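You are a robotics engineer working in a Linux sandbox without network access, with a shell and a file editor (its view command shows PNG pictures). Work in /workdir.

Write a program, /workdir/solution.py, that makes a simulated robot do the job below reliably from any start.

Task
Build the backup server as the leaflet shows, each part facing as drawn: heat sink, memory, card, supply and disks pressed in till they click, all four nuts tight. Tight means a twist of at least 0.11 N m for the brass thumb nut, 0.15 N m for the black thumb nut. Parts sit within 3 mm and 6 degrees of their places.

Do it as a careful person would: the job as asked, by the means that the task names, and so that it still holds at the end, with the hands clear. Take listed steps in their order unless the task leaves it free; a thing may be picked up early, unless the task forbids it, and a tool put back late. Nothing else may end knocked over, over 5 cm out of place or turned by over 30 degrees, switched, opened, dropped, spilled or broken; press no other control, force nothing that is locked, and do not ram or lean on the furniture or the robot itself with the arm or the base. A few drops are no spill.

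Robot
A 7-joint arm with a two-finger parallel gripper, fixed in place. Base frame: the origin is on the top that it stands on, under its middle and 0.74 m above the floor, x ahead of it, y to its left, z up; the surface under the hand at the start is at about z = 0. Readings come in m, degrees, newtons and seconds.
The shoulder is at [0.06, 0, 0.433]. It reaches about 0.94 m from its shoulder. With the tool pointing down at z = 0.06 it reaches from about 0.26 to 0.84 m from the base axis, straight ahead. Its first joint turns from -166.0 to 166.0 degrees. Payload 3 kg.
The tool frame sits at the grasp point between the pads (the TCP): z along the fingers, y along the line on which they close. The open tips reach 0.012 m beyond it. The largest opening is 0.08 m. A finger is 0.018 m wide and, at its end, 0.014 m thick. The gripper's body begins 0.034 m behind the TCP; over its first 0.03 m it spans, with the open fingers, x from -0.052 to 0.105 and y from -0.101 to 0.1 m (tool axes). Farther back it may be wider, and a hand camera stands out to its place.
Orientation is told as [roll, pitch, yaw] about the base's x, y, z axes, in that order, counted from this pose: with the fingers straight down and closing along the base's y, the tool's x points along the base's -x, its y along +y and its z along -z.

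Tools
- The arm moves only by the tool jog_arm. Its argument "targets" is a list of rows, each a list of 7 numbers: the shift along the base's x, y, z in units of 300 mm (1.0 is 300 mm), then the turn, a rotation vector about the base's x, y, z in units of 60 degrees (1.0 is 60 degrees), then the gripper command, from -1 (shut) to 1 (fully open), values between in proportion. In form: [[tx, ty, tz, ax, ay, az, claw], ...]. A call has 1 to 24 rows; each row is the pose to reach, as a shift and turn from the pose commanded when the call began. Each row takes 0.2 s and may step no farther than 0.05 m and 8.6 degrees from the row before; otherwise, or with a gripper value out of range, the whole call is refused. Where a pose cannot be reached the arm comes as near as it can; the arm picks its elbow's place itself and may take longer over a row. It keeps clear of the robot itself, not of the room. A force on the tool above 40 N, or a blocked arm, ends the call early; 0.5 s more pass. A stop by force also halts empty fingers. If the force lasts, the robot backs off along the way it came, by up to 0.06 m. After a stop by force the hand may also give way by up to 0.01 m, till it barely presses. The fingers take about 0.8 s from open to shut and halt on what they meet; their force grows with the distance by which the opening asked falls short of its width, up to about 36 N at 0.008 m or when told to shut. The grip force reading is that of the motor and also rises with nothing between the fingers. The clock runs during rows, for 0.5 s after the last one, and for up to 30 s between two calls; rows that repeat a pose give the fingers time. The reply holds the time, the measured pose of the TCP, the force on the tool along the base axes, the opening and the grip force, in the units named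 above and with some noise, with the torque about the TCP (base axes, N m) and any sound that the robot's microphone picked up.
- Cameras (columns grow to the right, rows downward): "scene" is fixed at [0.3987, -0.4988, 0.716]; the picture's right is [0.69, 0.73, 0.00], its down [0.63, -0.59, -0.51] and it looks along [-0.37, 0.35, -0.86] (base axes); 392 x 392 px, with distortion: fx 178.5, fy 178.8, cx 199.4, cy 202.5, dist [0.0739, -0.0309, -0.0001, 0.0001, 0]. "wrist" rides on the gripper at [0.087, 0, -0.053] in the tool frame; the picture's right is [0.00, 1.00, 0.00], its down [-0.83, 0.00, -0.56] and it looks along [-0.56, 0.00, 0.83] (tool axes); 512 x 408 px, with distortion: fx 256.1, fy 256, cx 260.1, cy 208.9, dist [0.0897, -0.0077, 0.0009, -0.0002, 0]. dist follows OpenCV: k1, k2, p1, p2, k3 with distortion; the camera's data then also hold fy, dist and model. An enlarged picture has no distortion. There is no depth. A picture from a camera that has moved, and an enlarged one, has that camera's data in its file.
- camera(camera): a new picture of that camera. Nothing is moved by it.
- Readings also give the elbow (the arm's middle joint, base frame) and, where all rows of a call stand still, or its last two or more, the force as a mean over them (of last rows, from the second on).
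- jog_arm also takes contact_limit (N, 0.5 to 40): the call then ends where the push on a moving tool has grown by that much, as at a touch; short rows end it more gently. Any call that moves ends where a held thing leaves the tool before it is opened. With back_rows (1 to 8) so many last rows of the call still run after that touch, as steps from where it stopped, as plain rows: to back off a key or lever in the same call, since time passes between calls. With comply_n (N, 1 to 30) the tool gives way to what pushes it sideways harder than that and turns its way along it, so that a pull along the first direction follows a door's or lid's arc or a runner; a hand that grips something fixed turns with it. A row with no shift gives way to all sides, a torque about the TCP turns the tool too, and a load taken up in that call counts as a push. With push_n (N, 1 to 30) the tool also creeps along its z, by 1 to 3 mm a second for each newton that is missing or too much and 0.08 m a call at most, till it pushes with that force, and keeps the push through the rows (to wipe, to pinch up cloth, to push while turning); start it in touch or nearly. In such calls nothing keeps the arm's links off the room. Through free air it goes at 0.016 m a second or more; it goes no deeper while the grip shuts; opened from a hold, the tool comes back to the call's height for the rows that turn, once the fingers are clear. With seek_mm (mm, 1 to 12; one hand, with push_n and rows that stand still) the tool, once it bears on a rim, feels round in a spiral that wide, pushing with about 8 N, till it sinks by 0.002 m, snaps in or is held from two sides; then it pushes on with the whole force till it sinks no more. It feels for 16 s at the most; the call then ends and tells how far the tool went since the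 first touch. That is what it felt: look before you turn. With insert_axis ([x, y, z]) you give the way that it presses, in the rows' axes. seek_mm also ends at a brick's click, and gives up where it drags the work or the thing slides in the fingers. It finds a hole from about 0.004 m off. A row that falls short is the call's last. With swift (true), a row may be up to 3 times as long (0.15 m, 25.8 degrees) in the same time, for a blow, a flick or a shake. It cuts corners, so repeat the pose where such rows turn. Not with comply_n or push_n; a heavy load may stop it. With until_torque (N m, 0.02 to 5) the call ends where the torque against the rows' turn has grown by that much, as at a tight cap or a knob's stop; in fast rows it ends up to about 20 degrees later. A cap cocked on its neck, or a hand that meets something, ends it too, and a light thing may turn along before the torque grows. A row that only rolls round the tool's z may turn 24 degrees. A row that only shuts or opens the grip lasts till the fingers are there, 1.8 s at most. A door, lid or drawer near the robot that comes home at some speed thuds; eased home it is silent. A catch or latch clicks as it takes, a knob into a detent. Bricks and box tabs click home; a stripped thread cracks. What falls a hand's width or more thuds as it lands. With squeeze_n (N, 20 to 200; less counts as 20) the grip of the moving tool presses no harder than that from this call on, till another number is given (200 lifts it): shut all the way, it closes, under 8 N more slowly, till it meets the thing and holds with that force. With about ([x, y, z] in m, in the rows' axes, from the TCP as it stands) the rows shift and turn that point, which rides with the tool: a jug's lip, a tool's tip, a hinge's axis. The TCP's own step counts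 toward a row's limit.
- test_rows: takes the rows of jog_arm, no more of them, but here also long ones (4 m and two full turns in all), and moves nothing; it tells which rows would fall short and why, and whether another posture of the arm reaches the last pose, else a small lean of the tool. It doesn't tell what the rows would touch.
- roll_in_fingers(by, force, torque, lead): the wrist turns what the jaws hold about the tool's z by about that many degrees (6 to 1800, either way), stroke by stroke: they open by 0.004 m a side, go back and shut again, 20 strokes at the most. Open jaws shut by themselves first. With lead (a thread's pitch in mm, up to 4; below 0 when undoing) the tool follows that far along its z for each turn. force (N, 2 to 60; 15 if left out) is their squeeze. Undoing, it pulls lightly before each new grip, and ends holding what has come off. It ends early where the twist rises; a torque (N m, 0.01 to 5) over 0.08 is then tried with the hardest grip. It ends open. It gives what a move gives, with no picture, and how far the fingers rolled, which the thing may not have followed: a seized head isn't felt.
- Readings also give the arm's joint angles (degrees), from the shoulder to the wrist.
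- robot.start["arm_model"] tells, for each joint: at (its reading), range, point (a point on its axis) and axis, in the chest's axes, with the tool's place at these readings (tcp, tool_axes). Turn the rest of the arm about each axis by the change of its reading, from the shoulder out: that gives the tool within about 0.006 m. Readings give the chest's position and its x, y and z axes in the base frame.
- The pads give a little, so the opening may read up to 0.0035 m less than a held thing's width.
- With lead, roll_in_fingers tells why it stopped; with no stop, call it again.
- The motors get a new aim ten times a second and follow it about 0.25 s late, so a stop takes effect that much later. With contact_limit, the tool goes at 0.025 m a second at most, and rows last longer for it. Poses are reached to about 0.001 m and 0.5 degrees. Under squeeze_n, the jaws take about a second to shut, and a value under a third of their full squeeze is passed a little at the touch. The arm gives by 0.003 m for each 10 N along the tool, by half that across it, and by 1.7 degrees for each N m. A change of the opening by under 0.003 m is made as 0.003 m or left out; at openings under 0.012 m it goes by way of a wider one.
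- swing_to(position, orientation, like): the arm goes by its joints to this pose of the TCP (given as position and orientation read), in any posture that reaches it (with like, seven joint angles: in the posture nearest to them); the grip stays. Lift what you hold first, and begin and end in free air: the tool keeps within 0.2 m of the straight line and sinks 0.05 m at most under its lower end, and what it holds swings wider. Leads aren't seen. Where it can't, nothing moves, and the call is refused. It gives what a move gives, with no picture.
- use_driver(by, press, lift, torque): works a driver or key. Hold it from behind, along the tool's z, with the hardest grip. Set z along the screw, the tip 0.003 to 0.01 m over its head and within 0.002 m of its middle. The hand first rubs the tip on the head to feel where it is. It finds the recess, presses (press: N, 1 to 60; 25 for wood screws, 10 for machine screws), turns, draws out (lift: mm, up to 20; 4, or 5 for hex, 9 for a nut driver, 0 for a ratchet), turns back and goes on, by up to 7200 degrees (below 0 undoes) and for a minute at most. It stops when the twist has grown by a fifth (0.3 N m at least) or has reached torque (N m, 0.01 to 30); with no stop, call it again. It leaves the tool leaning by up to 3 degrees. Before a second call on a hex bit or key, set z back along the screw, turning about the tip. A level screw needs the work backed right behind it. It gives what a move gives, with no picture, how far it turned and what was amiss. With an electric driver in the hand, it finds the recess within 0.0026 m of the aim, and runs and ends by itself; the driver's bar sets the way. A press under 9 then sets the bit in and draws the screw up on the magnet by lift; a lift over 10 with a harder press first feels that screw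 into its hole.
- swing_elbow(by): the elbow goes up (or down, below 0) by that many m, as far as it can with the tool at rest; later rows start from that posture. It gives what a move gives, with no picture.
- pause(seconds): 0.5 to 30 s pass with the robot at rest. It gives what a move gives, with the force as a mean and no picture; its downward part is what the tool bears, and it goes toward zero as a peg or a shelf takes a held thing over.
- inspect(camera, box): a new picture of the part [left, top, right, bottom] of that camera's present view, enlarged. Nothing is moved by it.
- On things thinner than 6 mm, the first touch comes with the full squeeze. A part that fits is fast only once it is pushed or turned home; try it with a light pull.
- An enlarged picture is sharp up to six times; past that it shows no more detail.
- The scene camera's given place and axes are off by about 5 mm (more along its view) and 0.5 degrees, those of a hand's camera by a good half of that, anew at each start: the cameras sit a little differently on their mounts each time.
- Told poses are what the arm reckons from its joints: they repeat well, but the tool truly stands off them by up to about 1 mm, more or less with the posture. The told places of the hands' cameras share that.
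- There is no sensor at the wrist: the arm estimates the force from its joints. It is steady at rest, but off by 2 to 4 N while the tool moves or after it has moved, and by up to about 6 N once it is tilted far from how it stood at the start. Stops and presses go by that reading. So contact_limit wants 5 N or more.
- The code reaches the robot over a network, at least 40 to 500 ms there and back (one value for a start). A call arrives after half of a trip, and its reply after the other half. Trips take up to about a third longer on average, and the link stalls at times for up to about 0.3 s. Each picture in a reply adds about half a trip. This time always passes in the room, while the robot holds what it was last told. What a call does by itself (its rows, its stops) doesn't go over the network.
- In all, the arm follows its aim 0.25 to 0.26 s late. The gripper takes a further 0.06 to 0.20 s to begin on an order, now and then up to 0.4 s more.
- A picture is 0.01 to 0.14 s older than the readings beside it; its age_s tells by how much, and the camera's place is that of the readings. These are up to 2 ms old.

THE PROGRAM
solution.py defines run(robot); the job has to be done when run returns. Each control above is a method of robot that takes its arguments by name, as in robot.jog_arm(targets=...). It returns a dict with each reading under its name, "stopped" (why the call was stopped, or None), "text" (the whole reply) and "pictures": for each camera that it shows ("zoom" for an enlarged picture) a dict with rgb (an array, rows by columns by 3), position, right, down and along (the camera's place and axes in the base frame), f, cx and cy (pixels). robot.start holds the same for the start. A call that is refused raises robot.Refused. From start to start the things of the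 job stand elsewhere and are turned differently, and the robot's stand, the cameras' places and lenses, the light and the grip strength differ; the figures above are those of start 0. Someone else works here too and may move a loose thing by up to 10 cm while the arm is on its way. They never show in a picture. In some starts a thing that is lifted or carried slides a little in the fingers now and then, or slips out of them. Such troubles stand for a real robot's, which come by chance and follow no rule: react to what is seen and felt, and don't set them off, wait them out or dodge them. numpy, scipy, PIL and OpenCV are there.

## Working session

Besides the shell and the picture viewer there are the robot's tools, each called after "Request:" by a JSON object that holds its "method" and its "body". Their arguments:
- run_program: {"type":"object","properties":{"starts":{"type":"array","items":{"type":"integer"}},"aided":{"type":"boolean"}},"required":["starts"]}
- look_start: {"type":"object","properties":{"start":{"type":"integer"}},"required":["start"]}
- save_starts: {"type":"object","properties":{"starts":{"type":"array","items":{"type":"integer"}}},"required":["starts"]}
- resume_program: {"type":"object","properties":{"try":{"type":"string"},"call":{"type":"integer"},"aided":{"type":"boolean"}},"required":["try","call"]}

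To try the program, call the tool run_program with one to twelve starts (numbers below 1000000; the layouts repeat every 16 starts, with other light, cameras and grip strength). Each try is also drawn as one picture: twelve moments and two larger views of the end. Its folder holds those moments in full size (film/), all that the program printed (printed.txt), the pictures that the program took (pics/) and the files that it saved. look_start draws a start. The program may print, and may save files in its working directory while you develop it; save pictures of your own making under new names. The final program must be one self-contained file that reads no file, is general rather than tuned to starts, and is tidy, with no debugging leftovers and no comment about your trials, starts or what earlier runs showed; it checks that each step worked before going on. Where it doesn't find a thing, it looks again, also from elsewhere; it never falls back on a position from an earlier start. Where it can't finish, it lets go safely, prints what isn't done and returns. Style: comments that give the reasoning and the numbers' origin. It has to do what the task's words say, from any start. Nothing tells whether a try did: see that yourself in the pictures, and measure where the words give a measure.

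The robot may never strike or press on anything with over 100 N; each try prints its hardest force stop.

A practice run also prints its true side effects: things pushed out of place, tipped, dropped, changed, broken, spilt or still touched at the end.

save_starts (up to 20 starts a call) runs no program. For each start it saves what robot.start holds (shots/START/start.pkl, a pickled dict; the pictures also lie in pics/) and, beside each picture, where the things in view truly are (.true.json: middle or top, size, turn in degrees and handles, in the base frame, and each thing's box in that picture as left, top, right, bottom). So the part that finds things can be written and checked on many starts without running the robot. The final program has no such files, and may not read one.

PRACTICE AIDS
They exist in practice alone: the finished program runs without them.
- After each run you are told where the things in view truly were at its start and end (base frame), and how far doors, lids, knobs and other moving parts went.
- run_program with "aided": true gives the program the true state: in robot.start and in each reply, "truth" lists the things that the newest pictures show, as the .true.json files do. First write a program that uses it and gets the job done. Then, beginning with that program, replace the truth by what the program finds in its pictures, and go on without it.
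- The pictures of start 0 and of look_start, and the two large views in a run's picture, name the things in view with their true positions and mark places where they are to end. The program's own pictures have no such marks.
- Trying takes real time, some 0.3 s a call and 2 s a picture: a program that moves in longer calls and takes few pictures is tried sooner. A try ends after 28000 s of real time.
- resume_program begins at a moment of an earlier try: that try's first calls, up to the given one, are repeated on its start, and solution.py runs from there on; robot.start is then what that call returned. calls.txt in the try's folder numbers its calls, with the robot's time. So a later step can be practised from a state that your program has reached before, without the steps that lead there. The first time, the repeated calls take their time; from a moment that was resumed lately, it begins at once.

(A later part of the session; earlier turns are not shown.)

Request:
{"method": "run_program", "body": {"starts": [92,93,94,95,100,101,102,103,104,105,106,107]}}

```text
start 92: the program ran to its end; ended at 2721 s after 1370 calls; force stops 0; side effects: none; picture: runs/044_start92/film.png
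truly, at the start (base frame, m): server chassis middle [0.323, 0.054, 0.065], turned -92.0 degrees; mainboard middle [0.365, 0.435, 0.02], turned -90.0 degrees; processor middle [0.21, 0.465, 0.019], turned -90.0 degrees; cooling fan middle [0.275, -0.155, 0.033], turned -90.0 degrees; cooling fan middle [0.273, -0.237, 0.033], turned 73.0 degrees; clamp bar middle [0.325, -0.368, 0.013], turned -90.0 degrees; brass thumb nut middle [0.205, 0.33, 0.019], turned -90.0 degrees; brass thumb nut middle [0.205, 0.28, 0.019], turned -90.0 degrees; heat sink middle [0.084, 0.331, 0.016], turned 15.0 degrees; memory module middle [0.41, 0.295, 0.023], turned -90.0 degrees; memory module middle [0.36, 0.295, 0.023], turned -90.0 degrees; network card middle [0.295, 0.295, 0.031], turned -90.0 degrees; power supply middle [0.187, -0.198, 0.028], turned -90.0 degrees; hard disk middle [0.391, -0.175, 0.068], turned -90.0 degrees; hard disk middle [0.345, -0.175, 0.068], turned -90.0 degrees; hard disk middle [0.437, -0.175, 0.068], turned -90.0 degrees
truly, at the end (base frame, m): server chassis middle [0.324, 0.054, 0.065], turned -93.0 degrees; mainboard middle [0.294, 0.138, 0.026], turned -93.0 degrees; cooling fan middle [0.375, 0.039, 0.033], turned -93.0 degrees; cooling fan middle [0.275, 0.044, 0.033], turned 87.0 degrees; clamp bar middle [0.323, -0.023, 0.114], turned -93.0 degrees; brass thumb nut middle [0.336, 0.082, 0.029], turned 97.0 degrees; brass thumb nut middle [0.247, 0.192, 0.029], turned -74.0 degrees; heat sink middle [0.263, 0.107, 0.04], turned 87.0 degrees; memory module middle [0.323, 0.153, 0.033], turned -93.0 degrees; memory module middle [0.346, 0.151, 0.033], turned -93.0 degrees; network card middle [0.293, 0.19, 0.041], turned -93.0 degrees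; power supply middle [0.402, 0.135, 0.028], turned -93.0 degrees; hard disk middle [0.334, -0.047, 0.068], turned -92.0 degrees; hard disk middle [0.282, -0.045, 0.068], turned -92.0 degrees; hard disk middle [0.308, -0.046, 0.068], turned -92.0 degrees; hard disk middle [0.386, -0.049, 0.068], turned -93.0 degrees
brass thumb nut: the part slipped out of the fingers
heat sink: the part slipped out of the fingers
blue disk: the part slipped out of the fingers
The server is built.

start 93: the program ran to its end; ended at 3640 s after 1728 calls; force stops 1, the hardest at 42 N; side effects: none; picture: runs/044_start93/film.png
truly, at the start (base frame, m): server chassis middle [0.271, -0.001, 0.065], turned -87.0 degrees; mainboard middle [0.315, 0.391, 0.02], turned -91.0 degrees; processor middle [0.16, 0.425, 0.019], turned -91.0 degrees; cooling fan middle [0.225, -0.205, 0.033], turned -90.0 degrees; cooling fan middle [0.263, -0.312, 0.033], turned 177.0 degrees; clamp bar middle [0.275, -0.418, 0.013], turned -90.0 degrees; brass thumb nut middle [0.04, 0.312, 0.009], turned -70.0 degrees; brass thumb nut middle [0.151, 0.241, 0.019], turned -91.0 degrees; heat sink middle [0.159, 0.355, 0.024], turned -91.0 degrees; memory module middle [0.356, 0.25, 0.023], turned -91.0 degrees; memory module middle [0.306, 0.252, 0.023], turned -91.0 degrees; network card middle [0.241, 0.253, 0.031], turned -91.0 degrees; hard disk middle [0.341, -0.225, 0.068], turned -90.0 degrees; hard disk middle [0.295, -0.225, 0.068], turned -90.0 degrees; hard disk middle [0.387, -0.225, 0.068], turned -90.0 degrees; hard disk middle [0.387, -0.33, 0.068], turned -90.0 degrees
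truly, at the end (base frame, m): server chassis middle [0.27, 0.0, 0.065], turned -86.0 degrees; mainboard middle [0.231, 0.079, 0.026], turned -86.0 degrees; cooling fan middle [0.322, -0.009, 0.033], turned -86.0 degrees; cooling fan middle [0.222, -0.016, 0.033], turned 94.0 degrees; clamp bar middle [0.277, -0.077, 0.114], turned -86.0 degrees; brass thumb nut middle [0.279, 0.029, 0.029], turned 56.0 degrees; brass thumb nut middle [0.178, 0.129, 0.029], turned -150.0 degrees; heat sink middle [0.203, 0.045, 0.04], turned -86.0 degrees; memory module middle [0.258, 0.097, 0.033], turned -86.0 degrees; memory module middle [0.281, 0.098, 0.033], turned -86.0 degrees; network card middle [0.223, 0.13, 0.041], turned -86.0 degrees; power supply middle [0.339, 0.089, 0.028], turned -86.0 degrees; hard disk middle [0.343, -0.096, 0.068], turned -87.0 degrees; hard disk middle [0.239, -0.103, 0.068], turned -86.0 degrees; hard disk middle [0.265, -0.101, 0.068], turned -86.0 degrees; hard disk middle [0.291, -0.099, 0.068], turned -86.0 degrees
processor: the part slipped out of the fingers
black thumb nut: the fingers did not close on the black thumb nut
black thumb nut: the fingers did not close on the black thumb nut
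black thumb nut: the part slipped out of the fingers
The server is built.

start 94: the program ran to its end; ended at 3009 s after 1571 calls; force stops 0; side effects: none; picture: runs/044_start94/film.png
truly, at the start (base frame, m): server chassis middle [0.273, 0.022, 0.065], turned -89.0 degrees; mainboard middle [0.315, 0.385, 0.02], turned -90.0 degrees; processor middle [0.16, 0.415, 0.019], turned -90.0 degrees; cooling fan middle [0.225, -0.205, 0.033], turned -90.0 degrees; cooling fan middle [0.246, -0.295, 0.033], turned 127.0 degrees; clamp bar middle [0.262, -0.427, 0.013], turned -103.0 degrees; brass thumb nut middle [0.052, 0.276, 0.009], turned 104.0 degrees; brass thumb nut middle [0.155, 0.23, 0.019], turned -90.0 degrees; heat sink middle [0.018, 0.345, 0.016], turned 143.0 degrees; memory module middle [0.36, 0.245, 0.023], turned -90.0 degrees; memory module middle [0.31, 0.245, 0.023], turned -90.0 degrees; network card middle [0.245, 0.245, 0.031], turned -90.0 degrees; power supply middle [0.137, -0.248, 0.028], turned -90.0 degrees; hard disk middle [0.341, -0.225, 0.068], turned -90.0 degrees; hard disk middle [0.295, -0.225, 0.068], turned -90.0 degrees; hard disk middle [0.387, -0.225, 0.068], turned -90.0 degrees
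truly, at the end (base frame, m): server chassis middle [0.275, 0.022, 0.065], turned -90.0 degrees; mainboard middle [0.241, 0.104, 0.026], turned -90.0 degrees; cooling fan middle [0.326, 0.011, 0.033], turned -90.0 degrees; cooling fan middle [0.226, 0.01, 0.033], turned -90.0 degrees; clamp bar middle [0.276, -0.054, 0.114], turned -90.0 degrees; brass thumb nut middle [0.285, 0.051, 0.029], turned 68.0 degrees; brass thumb nut middle [0.191, 0.157, 0.029], turned -140.0 degrees; heat sink middle [0.211, 0.072, 0.04], turned 90.0 degrees; memory module middle [0.269, 0.12, 0.033], turned -90.0 degrees; memory module middle [0.292, 0.12, 0.033], turned -90.0 degrees; network card middle [0.237, 0.156, 0.041], turned -90.0 degrees; power supply middle [0.349, 0.107, 0.028], turned -90.0 degrees; hard disk middle [0.341, -0.078, 0.068], turned -90.0 degrees; hard disk middle [0.237, -0.078, 0.068], turned -90.0 degrees; hard disk middle [0.289, -0.078, 0.068], turned -90.0 degrees; hard disk middle [0.263, -0.078, 0.068], turned -90.0 degrees
brass thumb nut: the brass thumb nut is no longer where it was
The server is built.

start 95: the program ran to its end; ended at 3144 s after 1525 calls; force stops 0; side effects: none; picture: runs/044_start95/film.png
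truly, at the start (base frame, m): server chassis middle [0.314, 0.064, 0.065], turned -92.0 degrees; mainboard middle [0.365, 0.435, 0.02], turned -90.0 degrees; processor middle [0.21, 0.465, 0.019], turned -90.0 degrees; cooling fan middle [0.275, -0.155, 0.033], turned -90.0 degrees; cooling fan middle [0.275, -0.21, 0.033], turned -90.0 degrees; clamp bar middle [0.325, -0.368, 0.013], turned -90.0 degrees; brass thumb nut middle [0.205, 0.33, 0.019], turned -90.0 degrees; brass thumb nut middle [0.099, 0.288, 0.009], turned 110.0 degrees; heat sink middle [0.087, 0.349, 0.016], turned 102.0 degrees; memory module middle [0.41, 0.295, 0.023], turned -90.0 degrees; memory module middle [0.36, 0.295, 0.023], turned -90.0 degrees; network card middle [0.295, 0.295, 0.031], turned -90.0 degrees; power supply middle [0.187, -0.198, 0.028], turned -90.0 degrees; hard disk middle [0.391, -0.175, 0.068], turned -90.0 degrees; hard disk middle [0.345, -0.175, 0.068], turned -90.0 degrees; hard disk middle [0.437, -0.175, 0.068], turned -90.0 degrees
truly, at the end (base frame, m): server chassis middle [0.315, 0.062, 0.065], turned -92.0 degrees; mainboard middle [0.285, 0.146, 0.027], turned -93.0 degrees; cooling fan middle [0.366, 0.048, 0.033], turned -92.0 degrees; cooling fan middle [0.266, 0.052, 0.033], turned 88.0 degrees; clamp bar middle [0.314, -0.014, 0.114], turned -93.0 degrees; brass thumb nut middle [0.238, 0.201, 0.029], turned -118.0 degrees; brass thumb nut middle [0.327, 0.091, 0.029], turned 68.0 degrees; heat sink middle [0.254, 0.116, 0.04], turned 88.0 degrees; memory module middle [0.337, 0.16, 0.033], turned -93.0 degrees; memory module middle [0.314, 0.161, 0.033], turned -93.0 degrees; network card middle [0.283, 0.199, 0.041], turned -93.0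 degrees; power supply middle [0.393, 0.144, 0.028], turned -92.0 degrees; hard disk middle [0.299, -0.037, 0.068], turned -93.0 degrees; hard disk middle [0.274, -0.036, 0.068], turned -92.0 degrees; hard disk middle [0.377, -0.041, 0.068], turned -92.0 degrees; hard disk middle [0.325, -0.038, 0.068], turned -93.0 degrees
brass thumb nut: the part slipped out of the fingers
fan: the part slipped out of the fingers
The server is built.

start 100: the program ran to its end; ended at 3689 s after 1926 calls; force stops 0; side effects: none; picture: runs/044_start100/film.png
truly, at the start (base frame, m): server chassis middle [0.276, 0.01, 0.065], turned -90.0 degrees; mainboard middle [0.315, 0.385, 0.02], turned -90.0 degrees; processor middle [0.16, 0.415, 0.019], turned -90.0 degrees; cooling fan middle [0.225, -0.205, 0.033], turned -90.0 degrees; cooling fan middle [0.245, -0.345, 0.033], turned -64.0 degrees; clamp bar middle [0.275, -0.418, 0.013], turned -90.0 degrees; memory module middle [0.36, 0.245, 0.023], turned -90.0 degrees; power supply middle [0.137, -0.248, 0.028], turned -90.0 degrees; hard disk middle [0.341, -0.225, 0.068], turned -90.0 degrees; hard disk middle [0.295, -0.225, 0.068], turned -90.0 degrees; hard disk middle [0.387, -0.225, 0.068], turned -90.0 degrees; hard disk middle [0.387, -0.33, 0.068], turned -90.0 degrees; hard disk middle [0.341, -0.33, 0.068], turned -90.0 degrees; hard disk middle [0.295, -0.33, 0.068], turned -90.0 degrees; black thumb nut middle [0.189, -0.324, 0.017], turned 148.0 degrees; black thumb nut middle [0.077, -0.345, 0.009], turned 19.0 degrees
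truly, at the end (base frame, m): server chassis middle [0.277, 0.007, 0.065], turned -90.0 degrees; mainboard middle [0.244, 0.089, 0.026], turned -90.0 degrees; cooling fan middle [0.329, -0.005, 0.033], turned -90.0 degrees; cooling fan middle [0.228, -0.004, 0.033], turned 90.0 degrees; clamp bar middle [0.278, -0.068, 0.114], turned -91.0 degrees; brass thumb nut middle [0.287, 0.036, 0.029], turned -116.0 degrees; brass thumb nut middle [0.194, 0.143, 0.029], turned -152.0 degrees; heat sink middle [0.214, 0.057, 0.04], turned 90.0 degrees; memory module middle [0.272, 0.105, 0.033], turned -90.0 degrees; memory module middle [0.295, 0.105, 0.033], turned -90.0 degrees; network card middle [0.24, 0.141, 0.041], turned -90.0 degrees; power supply middle [0.352, 0.092, 0.028], turned -90.0 degrees; hard disk middle [0.343, -0.093, 0.068], turned -90.0 degrees; hard disk middle [0.239, -0.093, 0.068], turned -90.0 degrees; hard disk middle [0.291, -0.092, 0.068], turned -90.0 degrees; hard disk middle [0.265, -0.093, 0.068], turned -90.0 degrees
brass thumb nut: the brass thumb nut is not down on its seat yet
memory module: the fingers met something beside the memory module
The server is built.

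start 101: the program ran to its end; ended at 2621 s after 1487 calls; force stops 1, the hardest at 59 N; side effects: none; picture: runs/044_start101/film.png
truly, at the start (base frame, m): server chassis middle [0.32, -0.042, 0.065], turned -94.0 degrees; mainboard middle [0.365, 0.335, 0.02], turned -90.0 degrees; processor middle [0.21, 0.365, 0.019], turned -90.0 degrees; cooling fan middle [0.275, -0.255, 0.033], turned -90.0 degrees; cooling fan middle [0.275, -0.31, 0.033], turned -90.0 degrees; clamp bar middle [0.388, -0.468, 0.013], turned -93.0 degrees; brass thumb nut middle [0.113, 0.349, 0.009], turned 108.0 degrees; brass thumb nut middle [0.111, 0.242, 0.009], turned -139.0 degrees; heat sink middle [0.21, 0.295, 0.024], turned -90.0 degrees; memory module middle [0.41, 0.195, 0.023], turned -90.0 degrees; memory module middle [0.36, 0.195, 0.023], turned -90.0 degrees; network card middle [0.295, 0.195, 0.031], turned -90.0 degrees; power supply middle [0.187, -0.298, 0.028], turned -90.0 degrees; hard disk middle [0.391, -0.275, 0.068], turned -90.0 degrees; hard disk middle [0.345, -0.275, 0.068], turned -90.0 degrees; hard disk middle [0.437, -0.275, 0.068], turned -90.0 degrees
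truly, at the end (base frame, m): server chassis middle [0.324, -0.043, 0.065], turned -95.0 degrees; mainboard middle [0.299, 0.042, 0.027], turned -95.0 degrees; cooling fan middle [0.375, -0.06, 0.033], turned -95.0 degrees; cooling fan middle [0.275, -0.051, 0.033], turned -95.0 degrees; clamp bar middle [0.32, -0.119, 0.114], turned -95.0 degrees; brass thumb nut middle [0.253, 0.099, 0.029], turned 16.0 degrees; brass thumb nut middle [0.337, -0.015, 0.029], turned -68.0 degrees; heat sink middle [0.266, 0.013, 0.04], turned -96.0 degrees; memory module middle [0.351, 0.054, 0.033], turned -95.0 degrees; memory module middle [0.328, 0.056, 0.033], turned -96.0 degrees; network card middle [0.299, 0.095, 0.041], turned -95.0 degrees; power supply middle [0.406, 0.035, 0.028], turned -95.0 degrees; hard disk middle [0.33, -0.144, 0.068], turned -95.0 degrees; hard disk middle [0.278, -0.139, 0.068], turned -95.0 degrees; hard disk middle [0.382, -0.148, 0.068], turned -95.0 degrees; hard disk middle [0.304, -0.142, 0.068], turned -95.0 degrees
brass thumb nut: the part slipped out of the fingers
brass thumb nut: the part slipped out of the fingers
The server is built.

start 102: the program ran to its end; ended at 2551 s after 1345 calls; force stops 0; side effects: none; picture: runs/044_start102/film.png
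truly, at the start (base frame, m): server chassis middle [0.314, 0.056, 0.065], turned -93.0 degrees; mainboard middle [0.366, 0.439, 0.02], turned -90.0 degrees; processor middle [0.21, 0.468, 0.019], turned -90.0 degrees; cooling fan middle [0.275, -0.155, 0.033], turned -90.0 degrees; cooling fan middle [0.275, -0.21, 0.033], turned -90.0 degrees; clamp bar middle [0.368, -0.366, 0.013], turned 79.0 degrees; brass thumb nut middle [0.112, 0.279, 0.009], turned -104.0 degrees; brass thumb nut middle [0.207, 0.283, 0.019], turned -90.0 degrees; heat sink middle [0.211, 0.398, 0.024], turned -90.0 degrees; memory module middle [0.412, 0.299, 0.023], turned -90.0 degrees; memory module middle [0.362, 0.299, 0.023], turned -90.0 degrees; network card middle [0.297, 0.298, 0.031], turned -90.0 degrees; power supply middle [0.187, -0.198, 0.028], turned -90.0 degrees; hard disk middle [0.391, -0.175, 0.068], turned -90.0 degrees; hard disk middle [0.345, -0.175, 0.068], turned -90.0 degrees; hard disk middle [0.437, -0.175, 0.068], turned -90.0 degrees
truly, at the end (base frame, m): server chassis middle [0.315, 0.054, 0.065], turned -93.0 degrees; mainboard middle [0.286, 0.138, 0.027], turned -93.0 degrees; cooling fan middle [0.366, 0.039, 0.033], turned -93.0 degrees; cooling fan middle [0.266, 0.045, 0.033], turned -93.0 degrees; clamp bar middle [0.313, -0.022, 0.114], turned 87.0 degrees; brass thumb nut middle [0.327, 0.083, 0.029], turned 158.0 degrees; brass thumb nut middle [0.239, 0.194, 0.029], turned -59.0 degrees; heat sink middle [0.255, 0.108, 0.04], turned -93.0 degrees; memory module middle [0.315, 0.153, 0.033], turned -93.0 degrees; memory module middle [0.338, 0.152, 0.033], turned -93.0 degrees; network card middle [0.285, 0.191, 0.041], turned -93.0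 degrees; power supply middle [0.394, 0.135, 0.028], turned -93.0 degrees; hard disk middle [0.298, -0.045, 0.068], turned -94.0 degrees; hard disk middle [0.272, -0.043, 0.068], turned -94.0 degrees; hard disk middle [0.376, -0.049, 0.068], turned -93.0 degrees; hard disk middle [0.324, -0.046, 0.068], turned -93.0 degrees
mainboard: the mainboard is no longer where it was
The server is built.

start 103: the program ran to its end; ended at 3005 s after 1469 calls; force stops 0; side effects: none; picture: runs/044_start103/film.png
truly, at the start (base frame, m): server chassis middle [0.276, 0.013, 0.065], turned -91.0 degrees; mainboard middle [0.315, 0.385, 0.02], turned -90.0 degrees; processor middle [0.16, 0.415, 0.019], turned -90.0 degrees; cooling fan middle [0.225, -0.205, 0.033], turned -90.0 degrees; cooling fan middle [0.263, -0.351, 0.033], turned 13.0 degrees; clamp bar middle [0.275, -0.418, 0.013], turned -90.0 degrees; brass thumb nut middle [0.089, 0.408, 0.012], turned -67.0 degrees; brass thumb nut middle [0.155, 0.23, 0.019], turned -90.0 degrees; heat sink middle [0.16, 0.345, 0.024], turned -90.0 degrees; memory module middle [0.36, 0.245, 0.023], turned -90.0 degrees; memory module middle [0.31, 0.245, 0.023], turned -90.0 degrees; network card middle [0.245, 0.245, 0.031], turned -90.0 degrees; power supply middle [0.06, -0.343, 0.026], turned -12.0 degrees; hard disk middle [0.341, -0.225, 0.068], turned -90.0 degrees; hard disk middle [0.295, -0.225, 0.068], turned -90.0 degrees; hard disk middle [0.387, -0.225, 0.068], turned -90.0 degrees
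truly, at the end (base frame, m): server chassis middle [0.275, 0.014, 0.065], turned -91.0 degrees; mainboard middle [0.243, 0.096, 0.026], turned -91.0 degrees; cooling fan middle [0.327, 0.001, 0.033], turned -91.0 degrees; cooling fan middle [0.226, 0.003, 0.033], turned 89.0 degrees; clamp bar middle [0.276, -0.062, 0.114], turned -90.0 degrees; brass thumb nut middle [0.286, 0.043, 0.029], turned 6.0 degrees; brass thumb nut middle [0.193, 0.15, 0.029], turned -137.0 degrees; heat sink middle [0.213, 0.064, 0.04], turned -90.0 degrees; memory module middle [0.294, 0.111, 0.033], turned -91.0 degrees; memory module middle [0.271, 0.112, 0.033], turned -90.0 degrees; network card middle [0.24, 0.148, 0.041], turned -91.0 degrees; power supply middle [0.351, 0.098, 0.028], turned -90.0 degrees; hard disk middle [0.341, -0.087, 0.068], turned -91.0 degrees; hard disk middle [0.237, -0.086, 0.068], turned -91.0 degrees; hard disk middle [0.211, -0.085, 0.068], turned -91.0 degrees; hard disk middle [0.263, -0.086, 0.068], turned -91.0 degrees
The server is built.

start 104: the program ran to its end; ended at 2674 s after 1441 calls; force stops 0; side effects: none; picture: runs/044_start104/film.png
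truly, at the start (base frame, m): server chassis middle [0.349, -0.105, 0.065], turned -135.0 degrees; mainboard middle [0.636, 0.12, 0.02], turned -135.0 degrees; processor middle [0.548, 0.251, 0.019], turned -135.0 degrees; cooling fan middle [0.156, -0.233, 0.033], turned -135.0 degrees; cooling fan middle [0.072, -0.33, 0.033], turned -170.0 degrees; clamp bar middle [0.04, -0.419, 0.013], turned -135.0 degrees; brass thumb nut middle [0.359, 0.237, 0.009], turned 113.0 degrees; brass thumb nut middle [0.336, 0.205, 0.009], turned 5.0 degrees; heat sink middle [0.498, 0.202, 0.024], turned -135.0 degrees; memory module middle [0.569, -0.01, 0.023], turned -135.0 degrees; memory module middle [0.534, 0.025, 0.023], turned -135.0 degrees; network card middle [0.488, 0.071, 0.031], turned -135.0 degrees; power supply middle [0.063, -0.202, 0.028], turned -135.0 degrees; hard disk middle [0.224, -0.329, 0.068], turned -135.0 degrees; hard disk middle [0.191, -0.297, 0.068], turned -135.0 degrees; hard disk middle [0.256, -0.362, 0.068], turned -135.0 degrees
truly, at the end (base frame, m): server chassis middle [0.348, -0.104, 0.065], turned -135.0 degrees; mainboard middle [0.382, -0.023, 0.026], turned -135.0 degrees; cooling fan middle [0.377, -0.149, 0.033], turned -134.0 degrees; cooling fan middle [0.305, -0.078, 0.033], turned 45.0 degrees; clamp bar middle [0.296, -0.16, 0.114], turned -135.0 degrees; brass thumb nut middle [0.376, -0.091, 0.029], turned 111.0 degrees; brass thumb nut middle [0.384, 0.05, 0.029], turned -26.0 degrees; heat sink middle [0.338, -0.024, 0.04], turned -135.0 degrees; memory module middle [0.429, -0.047, 0.033], turned -135.0 degrees; memory module middle [0.413, -0.031, 0.033], turned -135.0 degrees; network card middle [0.416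, 0.017, 0.041], turned -135.0 degrees; power supply middle [0.461, -0.096, 0.028], turned -135.0 degrees; hard disk middle [0.27, -0.167, 0.068], turned -134.0 degrees; hard disk middle [0.251, -0.149, 0.068], turned -135.0 degrees; hard disk middle [0.233, -0.13, 0.068], turned -134.0 degrees; hard disk middle [0.288, -0.185, 0.068], turned -134.0 degrees
power supply: the part slipped out of the fingers
The server is built.

start 105: the program ran to its end; ended at 4012 s after 1723 calls; force stops 0; side effects: none; picture: runs/044_start105/film.png
truly, at the start (base frame, m): server chassis middle [0.263, -0.053, 0.065], turned -89.0 degrees; processor middle [0.16, 0.365, 0.019], turned -90.0 degrees; cooling fan middle [0.236, -0.391, 0.033], turned -137.0 degrees; cooling fan middle [0.225, -0.31, 0.033], turned -90.0 degrees; clamp bar middle [0.275, -0.468, 0.013], turned -90.0 degrees; brass thumb nut middle [0.052, 0.321, 0.009], turned -16.0 degrees; heat sink middle [0.16, 0.295, 0.024], turned -90.0 degrees; memory module middle [0.36, 0.195, 0.023], turned -90.0 degrees; memory module middle [0.31, 0.195, 0.023], turned -90.0 degrees; power supply middle [0.137, -0.298, 0.028], turned -90.0 degrees; hard disk middle [0.341, -0.275, 0.068], turned -90.0 degrees; hard disk middle [0.295, -0.275, 0.068], turned -90.0 degrees; hard disk middle [0.387, -0.275, 0.068], turned -90.0 degrees; hard disk middle [0.387, -0.38, 0.068], turned -90.0 degrees; hard disk middle [0.341, -0.38, 0.068], turned -90.0 degrees; hard disk middle [0.295, -0.38, 0.068], turned -90.0 degrees
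truly, at the end (base frame, m): server chassis middle [0.264, -0.055, 0.065], turned -89.0 degrees; mainboard middle [0.229, 0.026, 0.027], turned -89.0 degrees; cooling fan middle [0.216, -0.069, 0.033], turned -89.0 degrees; cooling fan middle [0.316, -0.066, 0.033], turned -89.0 degrees; clamp bar middle [0.268, -0.131, 0.114], turned -89.0 degrees; brass thumb nut middle [0.178, 0.078, 0.029], turned -162.0 degrees; brass thumb nut middle [0.274, -0.026, 0.029], turned 27.0 degrees; heat sink middle [0.2, -0.007, 0.04], turned -89.0 degrees; memory module middle [0.257, 0.043, 0.033], turned -89.0 degrees; memory module middle [0.28, 0.043, 0.033], turned -89.0 degrees; network card middle [0.224, 0.078, 0.041], turned -89.0 degrees; power supply middle [0.337, 0.031, 0.028], turned -88.0 degrees; hard disk middle [0.333, -0.154, 0.068], turned -88.0 degrees; hard disk middle [0.229, -0.156, 0.068], turned -89.0 degrees; hard disk middle [0.281, -0.155, 0.068], turned -88.0 degrees; hard disk middle [0.255, -0.155, 0.068], turned -88.0 degrees
brass thumb nut: the brass thumb nut is no longer where it was
The server is built.

start 106: the program ran to its end; ended at 3114 s after 1750 calls; force stops 0; side effects: none; picture: runs/044_start106/film.png
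truly, at the start (base frame, m): server chassis middle [0.32, 0.015, 0.065], turned -85.0 degrees; mainboard middle [0.365, 0.385, 0.02], turned -90.0 degrees; processor middle [0.21, 0.415, 0.019], turned -90.0 degrees; cooling fan middle [0.3, -0.352, 0.033], turned 105.0 degrees; cooling fan middle [0.275, -0.299, 0.033], turned -70.0 degrees; clamp bar middle [0.325, -0.418, 0.013], turned -90.0 degrees; brass thumb nut middle [0.088, 0.299, 0.009], turned 80.0 degrees; brass thumb nut middle [0.205, 0.23, 0.019], turned -90.0 degrees; heat sink middle [0.21, 0.345, 0.024], turned -90.0 degrees; memory module middle [0.41, 0.245, 0.023], turned -90.0 degrees; memory module middle [0.36, 0.245, 0.023], turned -90.0 degrees; network card middle [0.295, 0.245, 0.031], turned -90.0 degrees; power supply middle [0.187, -0.248, 0.028], turned -90.0 degrees; hard disk middle [0.391, -0.225, 0.068], turned -90.0 degrees; hard disk middle [0.345, -0.225, 0.068], turned -90.0 degrees; hard disk middle [0.437, -0.225, 0.068], turned -90.0 degrees
truly, at the end (base frame, m): server chassis middle [0.32, 0.015, 0.065], turned -85.0 degrees; mainboard middle [0.281, 0.094, 0.027], turned -85.0 degrees; cooling fan middle [0.373, 0.007, 0.033], turned 95.0 degrees; cooling fan middle [0.273, -0.001, 0.033], turned -85.0 degrees; clamp bar middle [0.329, -0.06, 0.114], turned -85.0 degrees; brass thumb nut middle [0.328, 0.045, 0.029], turned 54.0 degrees; brass thumb nut middle [0.226, 0.143, 0.029], turned -152.0 degrees; heat sink middle [0.253, 0.059, 0.04], turned -85.0 degrees; memory module middle [0.33, 0.114, 0.033], turned -86.0 degrees; memory module middle [0.307, 0.112, 0.033], turned -86.0 degrees; network card middle [0.272, 0.145, 0.041], turned -85.0 degrees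; power supply middle [0.387, 0.106, 0.028], turned -85.0 degrees; hard disk middle [0.395, -0.079, 0.068], turned -85.0 degrees; hard disk middle [0.291, -0.088, 0.068], turned -85.0 degrees; hard disk middle [0.343, -0.083, 0.068], turned -85.0 degrees; hard disk middle [0.265, -0.09, 0.068], turned -85.0 degrees
memory module: the memory module had to be taken out of a tight spot
memory module: the memory module had to be moved to get a grip on it
The server is built.

start 107: the program ran to its end; ended at 3220 s after 1737 calls; force stops 0; side effects: none; picture: runs/044_start107/film.png
truly, at the start (base frame, m): server chassis middle [0.337, -0.055, 0.065], turned -91.0 degrees; mainboard middle [0.363, 0.345, 0.02], turned -89.0 degrees; cooling fan middle [0.302, -0.287, 0.033], turned 60.0 degrees; cooling fan middle [0.286, -0.384, 0.033], turned -108.0 degrees; clamp bar middle [0.355, -0.471, 0.013], turned -96.0 degrees; brass thumb nut middle [0.204, 0.239, 0.019], turned -89.0 degrees; brass thumb nut middle [0.205, 0.189, 0.019], turned -89.0 degrees; heat sink middle [0.209, 0.304, 0.024], turned -89.0 degrees; memory module middle [0.41, 0.206, 0.023], turned -89.0 degrees; memory module middle [0.36, 0.205, 0.023], turned -89.0 degrees; network card middle [0.295, 0.205, 0.031], turned -89.0 degrees; power supply middle [0.187, -0.298, 0.028], turned -90.0 degrees; hard disk middle [0.391, -0.275, 0.068], turned -90.0 degrees; hard disk middle [0.345, -0.275, 0.068], turned -90.0 degrees; hard disk middle [0.437, -0.275, 0.068], turned -90.0 degrees; hard disk middle [0.437, -0.38, 0.068], turned -90.0 degrees
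truly, at the end (base frame, m): server chassis middle [0.336, -0.056, 0.065], turned -92.0 degrees; mainboard middle [0.305, 0.028, 0.027], turned -92.0 degrees; cooling fan middle [0.387, -0.069, 0.033], turned 88.0 degrees; cooling fan middle [0.287, -0.066, 0.033], turned 89.0 degrees; clamp bar middle [0.336, -0.132, 0.114], turned -92.0 degrees; brass thumb nut middle [0.256, 0.082, 0.029], turned -41.0 degrees; brass thumb nut middle [0.347, -0.027, 0.029], turned -85.0 degrees; heat sink middle [0.274, -0.003, 0.04], turned -92.0 degrees; memory module middle [0.357, 0.043, 0.033], turned -91.0 degrees; memory module middle [0.334, 0.044, 0.033], turned -91.0 degrees; network card middle [0.303, 0.08, 0.041], turned -92.0 degrees; power supply middle [0.413, 0.027, 0.028], turned -92.0 degrees; hard disk middle [0.4, -0.157, 0.068], turned -91.0 degrees; hard disk middle [0.374, -0.157, 0.068], turned -92.0 degrees; hard disk middle [0.348, -0.156, 0.068], turned -92.0 degrees; hard disk middle [0.322, -0.155, 0.068], turned -92.0 degrees
black thumb nut: the fingers did not close on the black thumb nut
black thumb nut: the fingers did not close on the black thumb nut
black thumb nut: the black thumb nut had to be taken out of a tight spot
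black thumb nut: the chassis is not seen where it was
black thumb nut: the chassis is not to be seen
black thumb nut: no grip suits the black thumb nut
Stopped: the black thumb nut is not to be found
Not done: black thumb nut
```

```bash
cd /workdir && cat dev/ends.py && cat dev/t_end.py && python3 dev/ends.py 044; ls runs/044_start107/pics | wc -l; ls runs/044_start107/pics | tail -3; ls runs/044_start107/film; cat dev/pics.py
```

```text
# the review's widest pictures of each run of a batch
import sys,glob,json,cv2,numpy as np
ims=[]
for run in sorted(glob.glob(f'/workdir/runs/{sys.argv[1]}_*'),key=lambda r:int(r.split('start')[-1])):
    if 'is built' not in open(run+'/printed.txt').read(): continue
    ns=sorted(int(f.split('/')[-1].split('_')[0]) for f in glob.glob(run+'/pics/*_zoom.png')); groups=[]
    for n in ns[-24:]:
        j=json.load(open(f'{run}/pics/{n:03d}_zoom.json')); p=np.array(j['position'])
        if not groups or np.linalg.norm(p-groups[-1][0])>0.002: groups.append((p,[]))
        groups[-1][1].append((j['f'],n))
    for p,g in groups[-2:]:
        n=min(g)[1]; im=cv2.imread(f'{run}/pics/{n:03d}_zoom.png'); im=cv2.resize((255*(im/255.)**0.75).astype(np.uint8),(384,306),interpolation=cv2.INTER_AREA)
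        cv2.putText(im,run.split('start')[-1],(2,16),0,0.6,(0,255,255),2); ims.append(im)
cols=4; W=np.zeros((-(-len(ims)//cols)*306,cols*384,3),np.uint8)
for k,i in enumerate(ims): W[k//cols*306:k//cols*306+306,k%cols*384:k%cols*384+384]=i
cv2.imwrite('/tmp/m.png',W)
exec(open('/workdir/dev/lib.py').read())
K=dict(B=BOARD,F=FAN,R=BAR,N=BRASS_NUT,H=HEAT_SINK,M=MEMORY,C=CARD,S=SUPPLY,D=None,K=BLACK_NUT,P=PROCESSOR)
for l in sys.stdin:
    name,*items=[x.split() for x in l.split(';')]; P=[(i[0],at(*map(float,i[1:]))) for i in items]; ch,bd=P[0][1],P[1][1]
    ch=Pose(ch.t*[1,1,0],ch.R)@Pose(-CHASSIS.shape.middle*[1,1,0]); bd=Pose([*bd.t[:2],0.015],bd.R); out=[]
    for k,p in P[1:]:
        c=[(norm((b:=(ch if s.base is CHASSIS else bd))@s.seat@(s.kind.shape.middle*Z)-p.t)/MM,abs(wrap(p.yaw-b.yaw,s.kind.period or 1e-6))) for s in leaflet_steps() if s.kind is K[k] or k=='D' and s.kind in DISKS.values()]
        out.append((*min(c),k))
    print(name[0],'worst %.1f mm (%s)'%max(out)[::2],'worst %.0f deg'%max(o[1] for o in out))
642
993_zoom.png
999_zoom.json
999_zoom.png
00_0s.png
01_72s.png
02_167s.png
03_266s.png
04_534s.png
05_823s.png
06_1128s.png
07_1540s.png
08_2109s.png
09_2465s.png
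10_2882s.png
11_3220s.png
# usage: pics.py run first last [cols scale] : the program's own pictures between two calls
import sys,glob,json,cv2,numpy as np
run,a,b=sys.argv[1],int(sys.argv[2]),int(sys.argv[3]); cols=int(sys.argv[4]) if len(sys.argv)>4 else 6; sc=float(sys.argv[5]) if len(sys.argv)>5 else 0.5
ns=sorted(int(f.split('/')[-1].split('_')[0]) for f in glob.glob(f'/workdir/runs/{run}/pics/*_zoom.png')); ims=[]
for n in ns:
    if a<=n<=b:
        j=json.load(open(f'/workdir/runs/{run}/pics/{n:03d}_zoom.json'))
        if len(sys.argv)>6 and 470<j['f']<560: continue
        im=cv2.imread(f'/workdir/runs/{run}/pics/{n:03d}_zoom.png'); im=cv2.resize((255*(im/255.)**0.75).astype(np.uint8),None,fx=sc,fy=sc,interpolation=cv2.INTER_AREA)
        cv2.putText(im,'%d %s'%(n,np.round(np.array(j['position'])*1000).astype(int)),(2,12),0,0.4,(0,255,255)); ims.append(im)
h=max(i.shape[0] for i in ims); w=max(i.shape[1] for i in ims); W=np.zeros((-(-len(ims)//cols)*h,cols*w,3),np.uint8)
for k,i in enumerate(ims): W[k//cols*h:k//cols*h+i.shape[0],k%cols*w:k%cols*w+i.shape[1]]=i
cv2.imwrite('/tmp/m.png',W); print(len(ims),W.shape)
```

View /tmp/m.png

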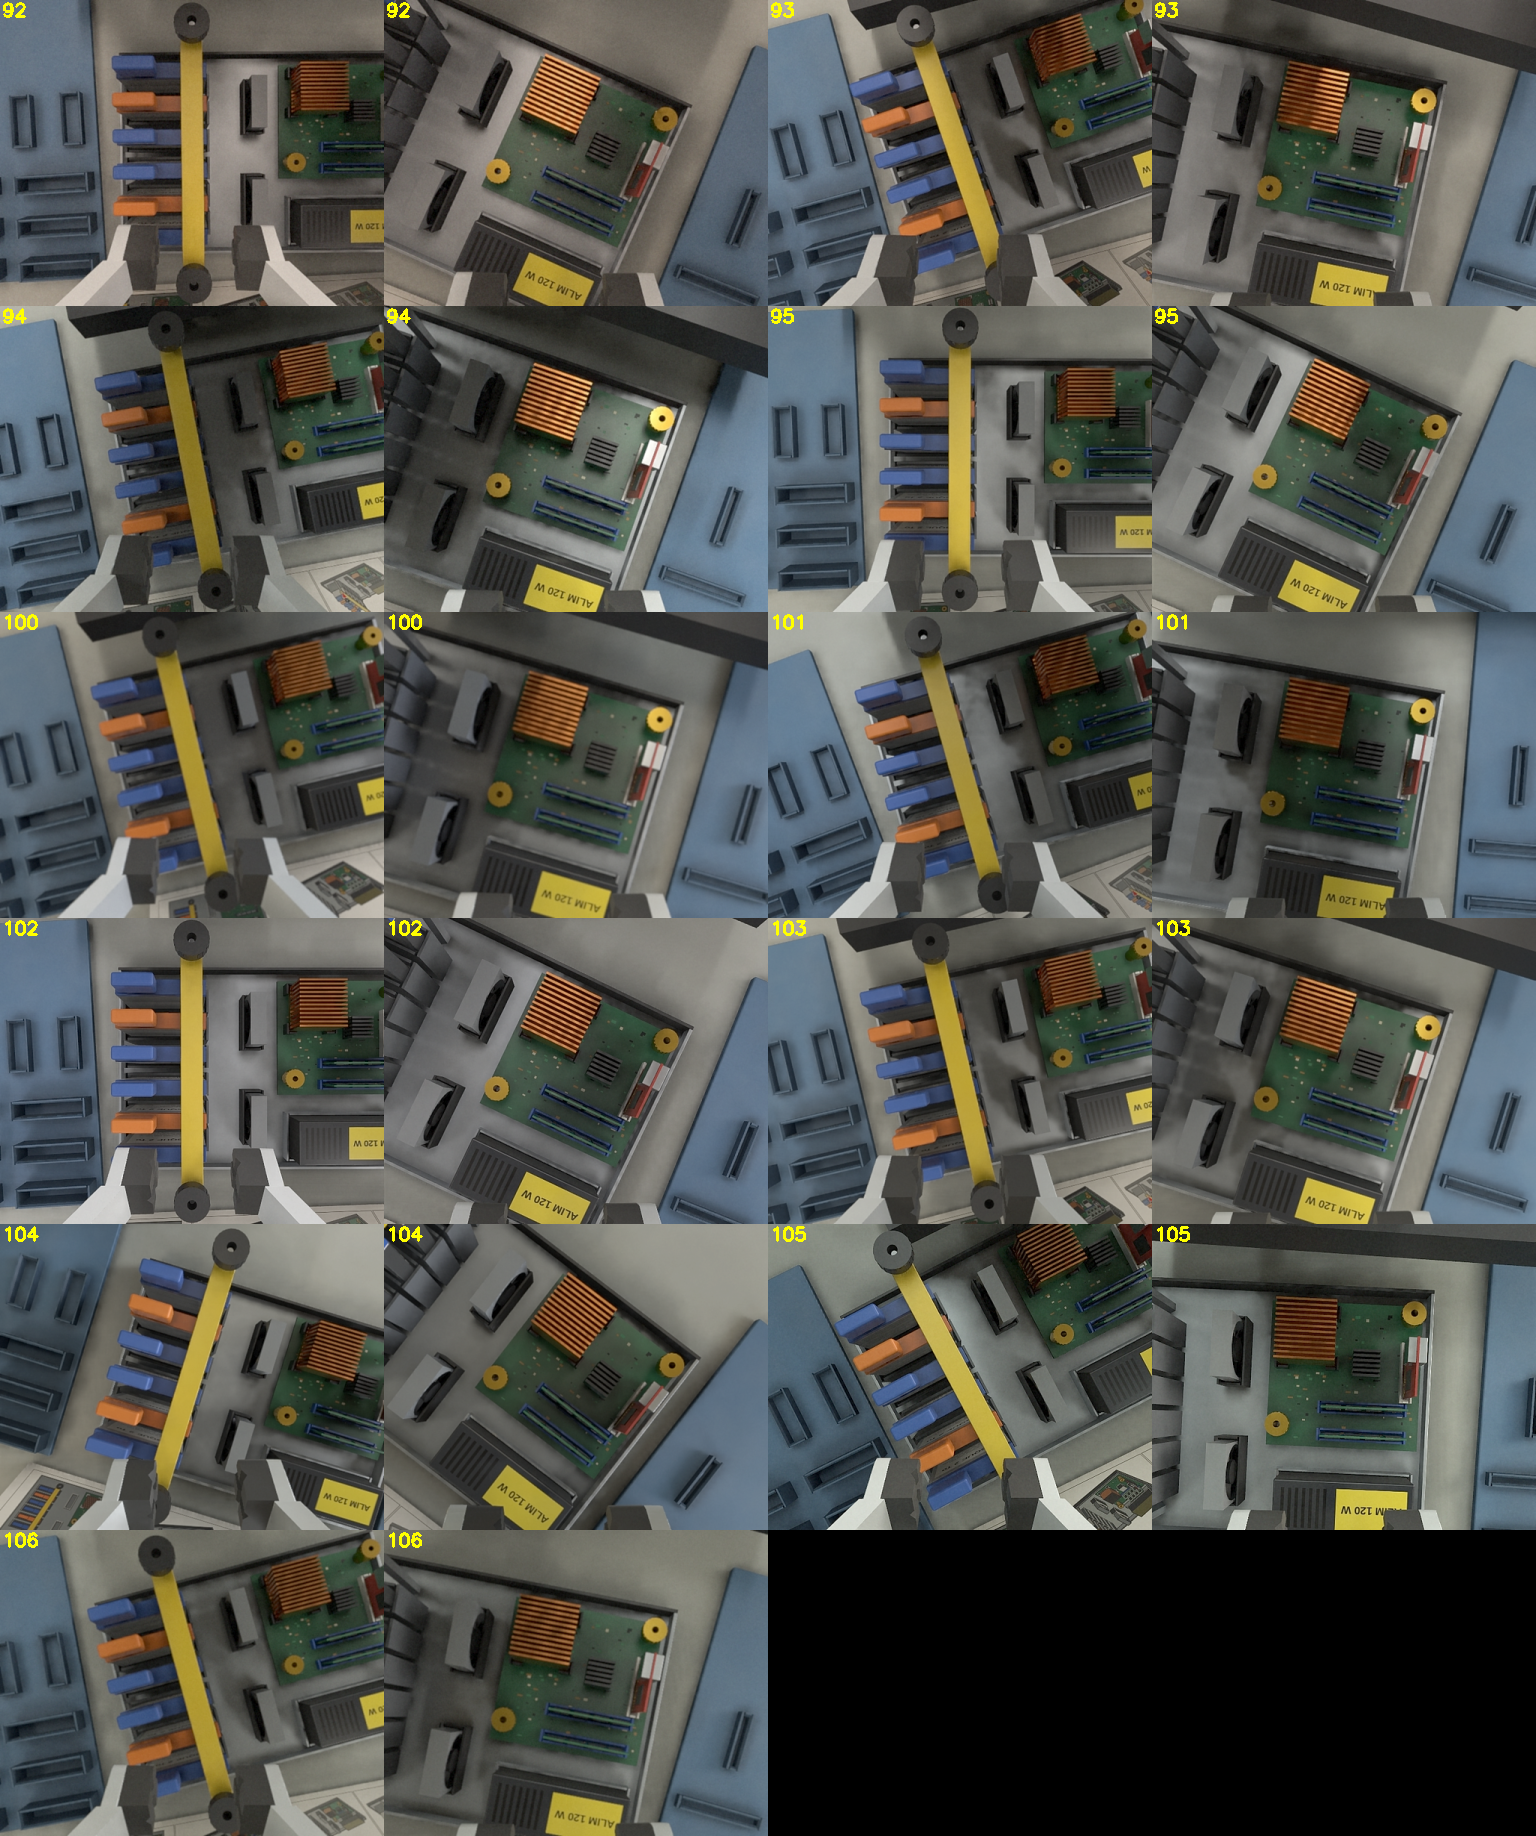

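View /workdir/runs/044_start107/film.png

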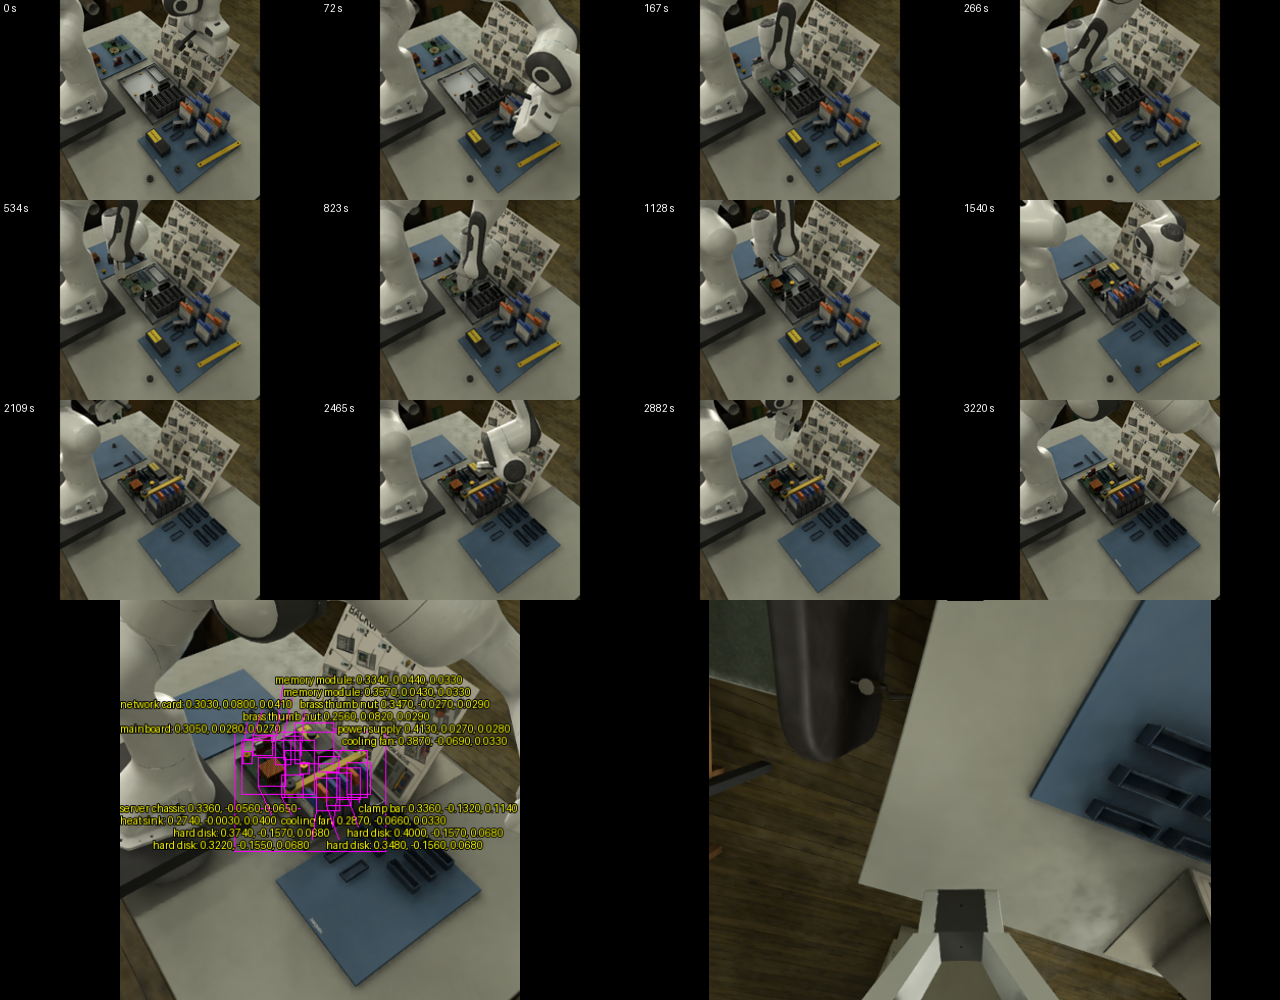

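```bash
cd /workdir && awk '$2>2050 && $4=="inspect"{printf "%s@%d ",$1,$2}' runs/044_start107/calls.txt | cut -c1-900; echo; python3 dev/pics.py 044_start107 1230 1460 7 0.43 x
```

```text
1066@2065 1071@2072 1075@2077 1082@2118 1098@2141 1103@2148 1107@2153 1111@2166 1112@2166 1113@2166 1114@2167 1118@2172 1119@2172 1120@2172 1121@2172 1125@2186 1129@2191 1136@2232 1142@2242 1152@2259 1166@2306 1172@2342 1181@2354 1200@2391 1205@2398 1209@2403 1227@2434 1235@2448 1247@2468 1248@2469 1266@2486 1290@2511 1294@2516 1298@2522 1303@2531 1308@2541 1312@2548 1316@2553 1320@2559 1324@2592 1329@2598 1330@2598 1331@2598 1332@2598 1336@2604 1337@2604 1338@2604 1339@2604 1343@2616 1348@2623 1353@2637 1357@2642 1361@2654 1374@2675 1390@2705 1391@2705 1392@2705 1393@2705 1405@2713 1406@2713 1407@2713 1408@2713 1421@2733 1435@2743 1452@2768 1456@2773 1460@2784 1461@2784 1462@2784 1463@2784 1467@2789 1468@2790 1469@2790 1470@2790 1475@2806 1479@2812 1483@2824 1484@2824 1485@2824 1486@2825 1490@2830 1491@2830 1492@2830 1493@2831 1497@2840 1501@2845 1505@2856 1509@2861 1513@2876 1517@2882 

26 (704, 1540, 3)
```

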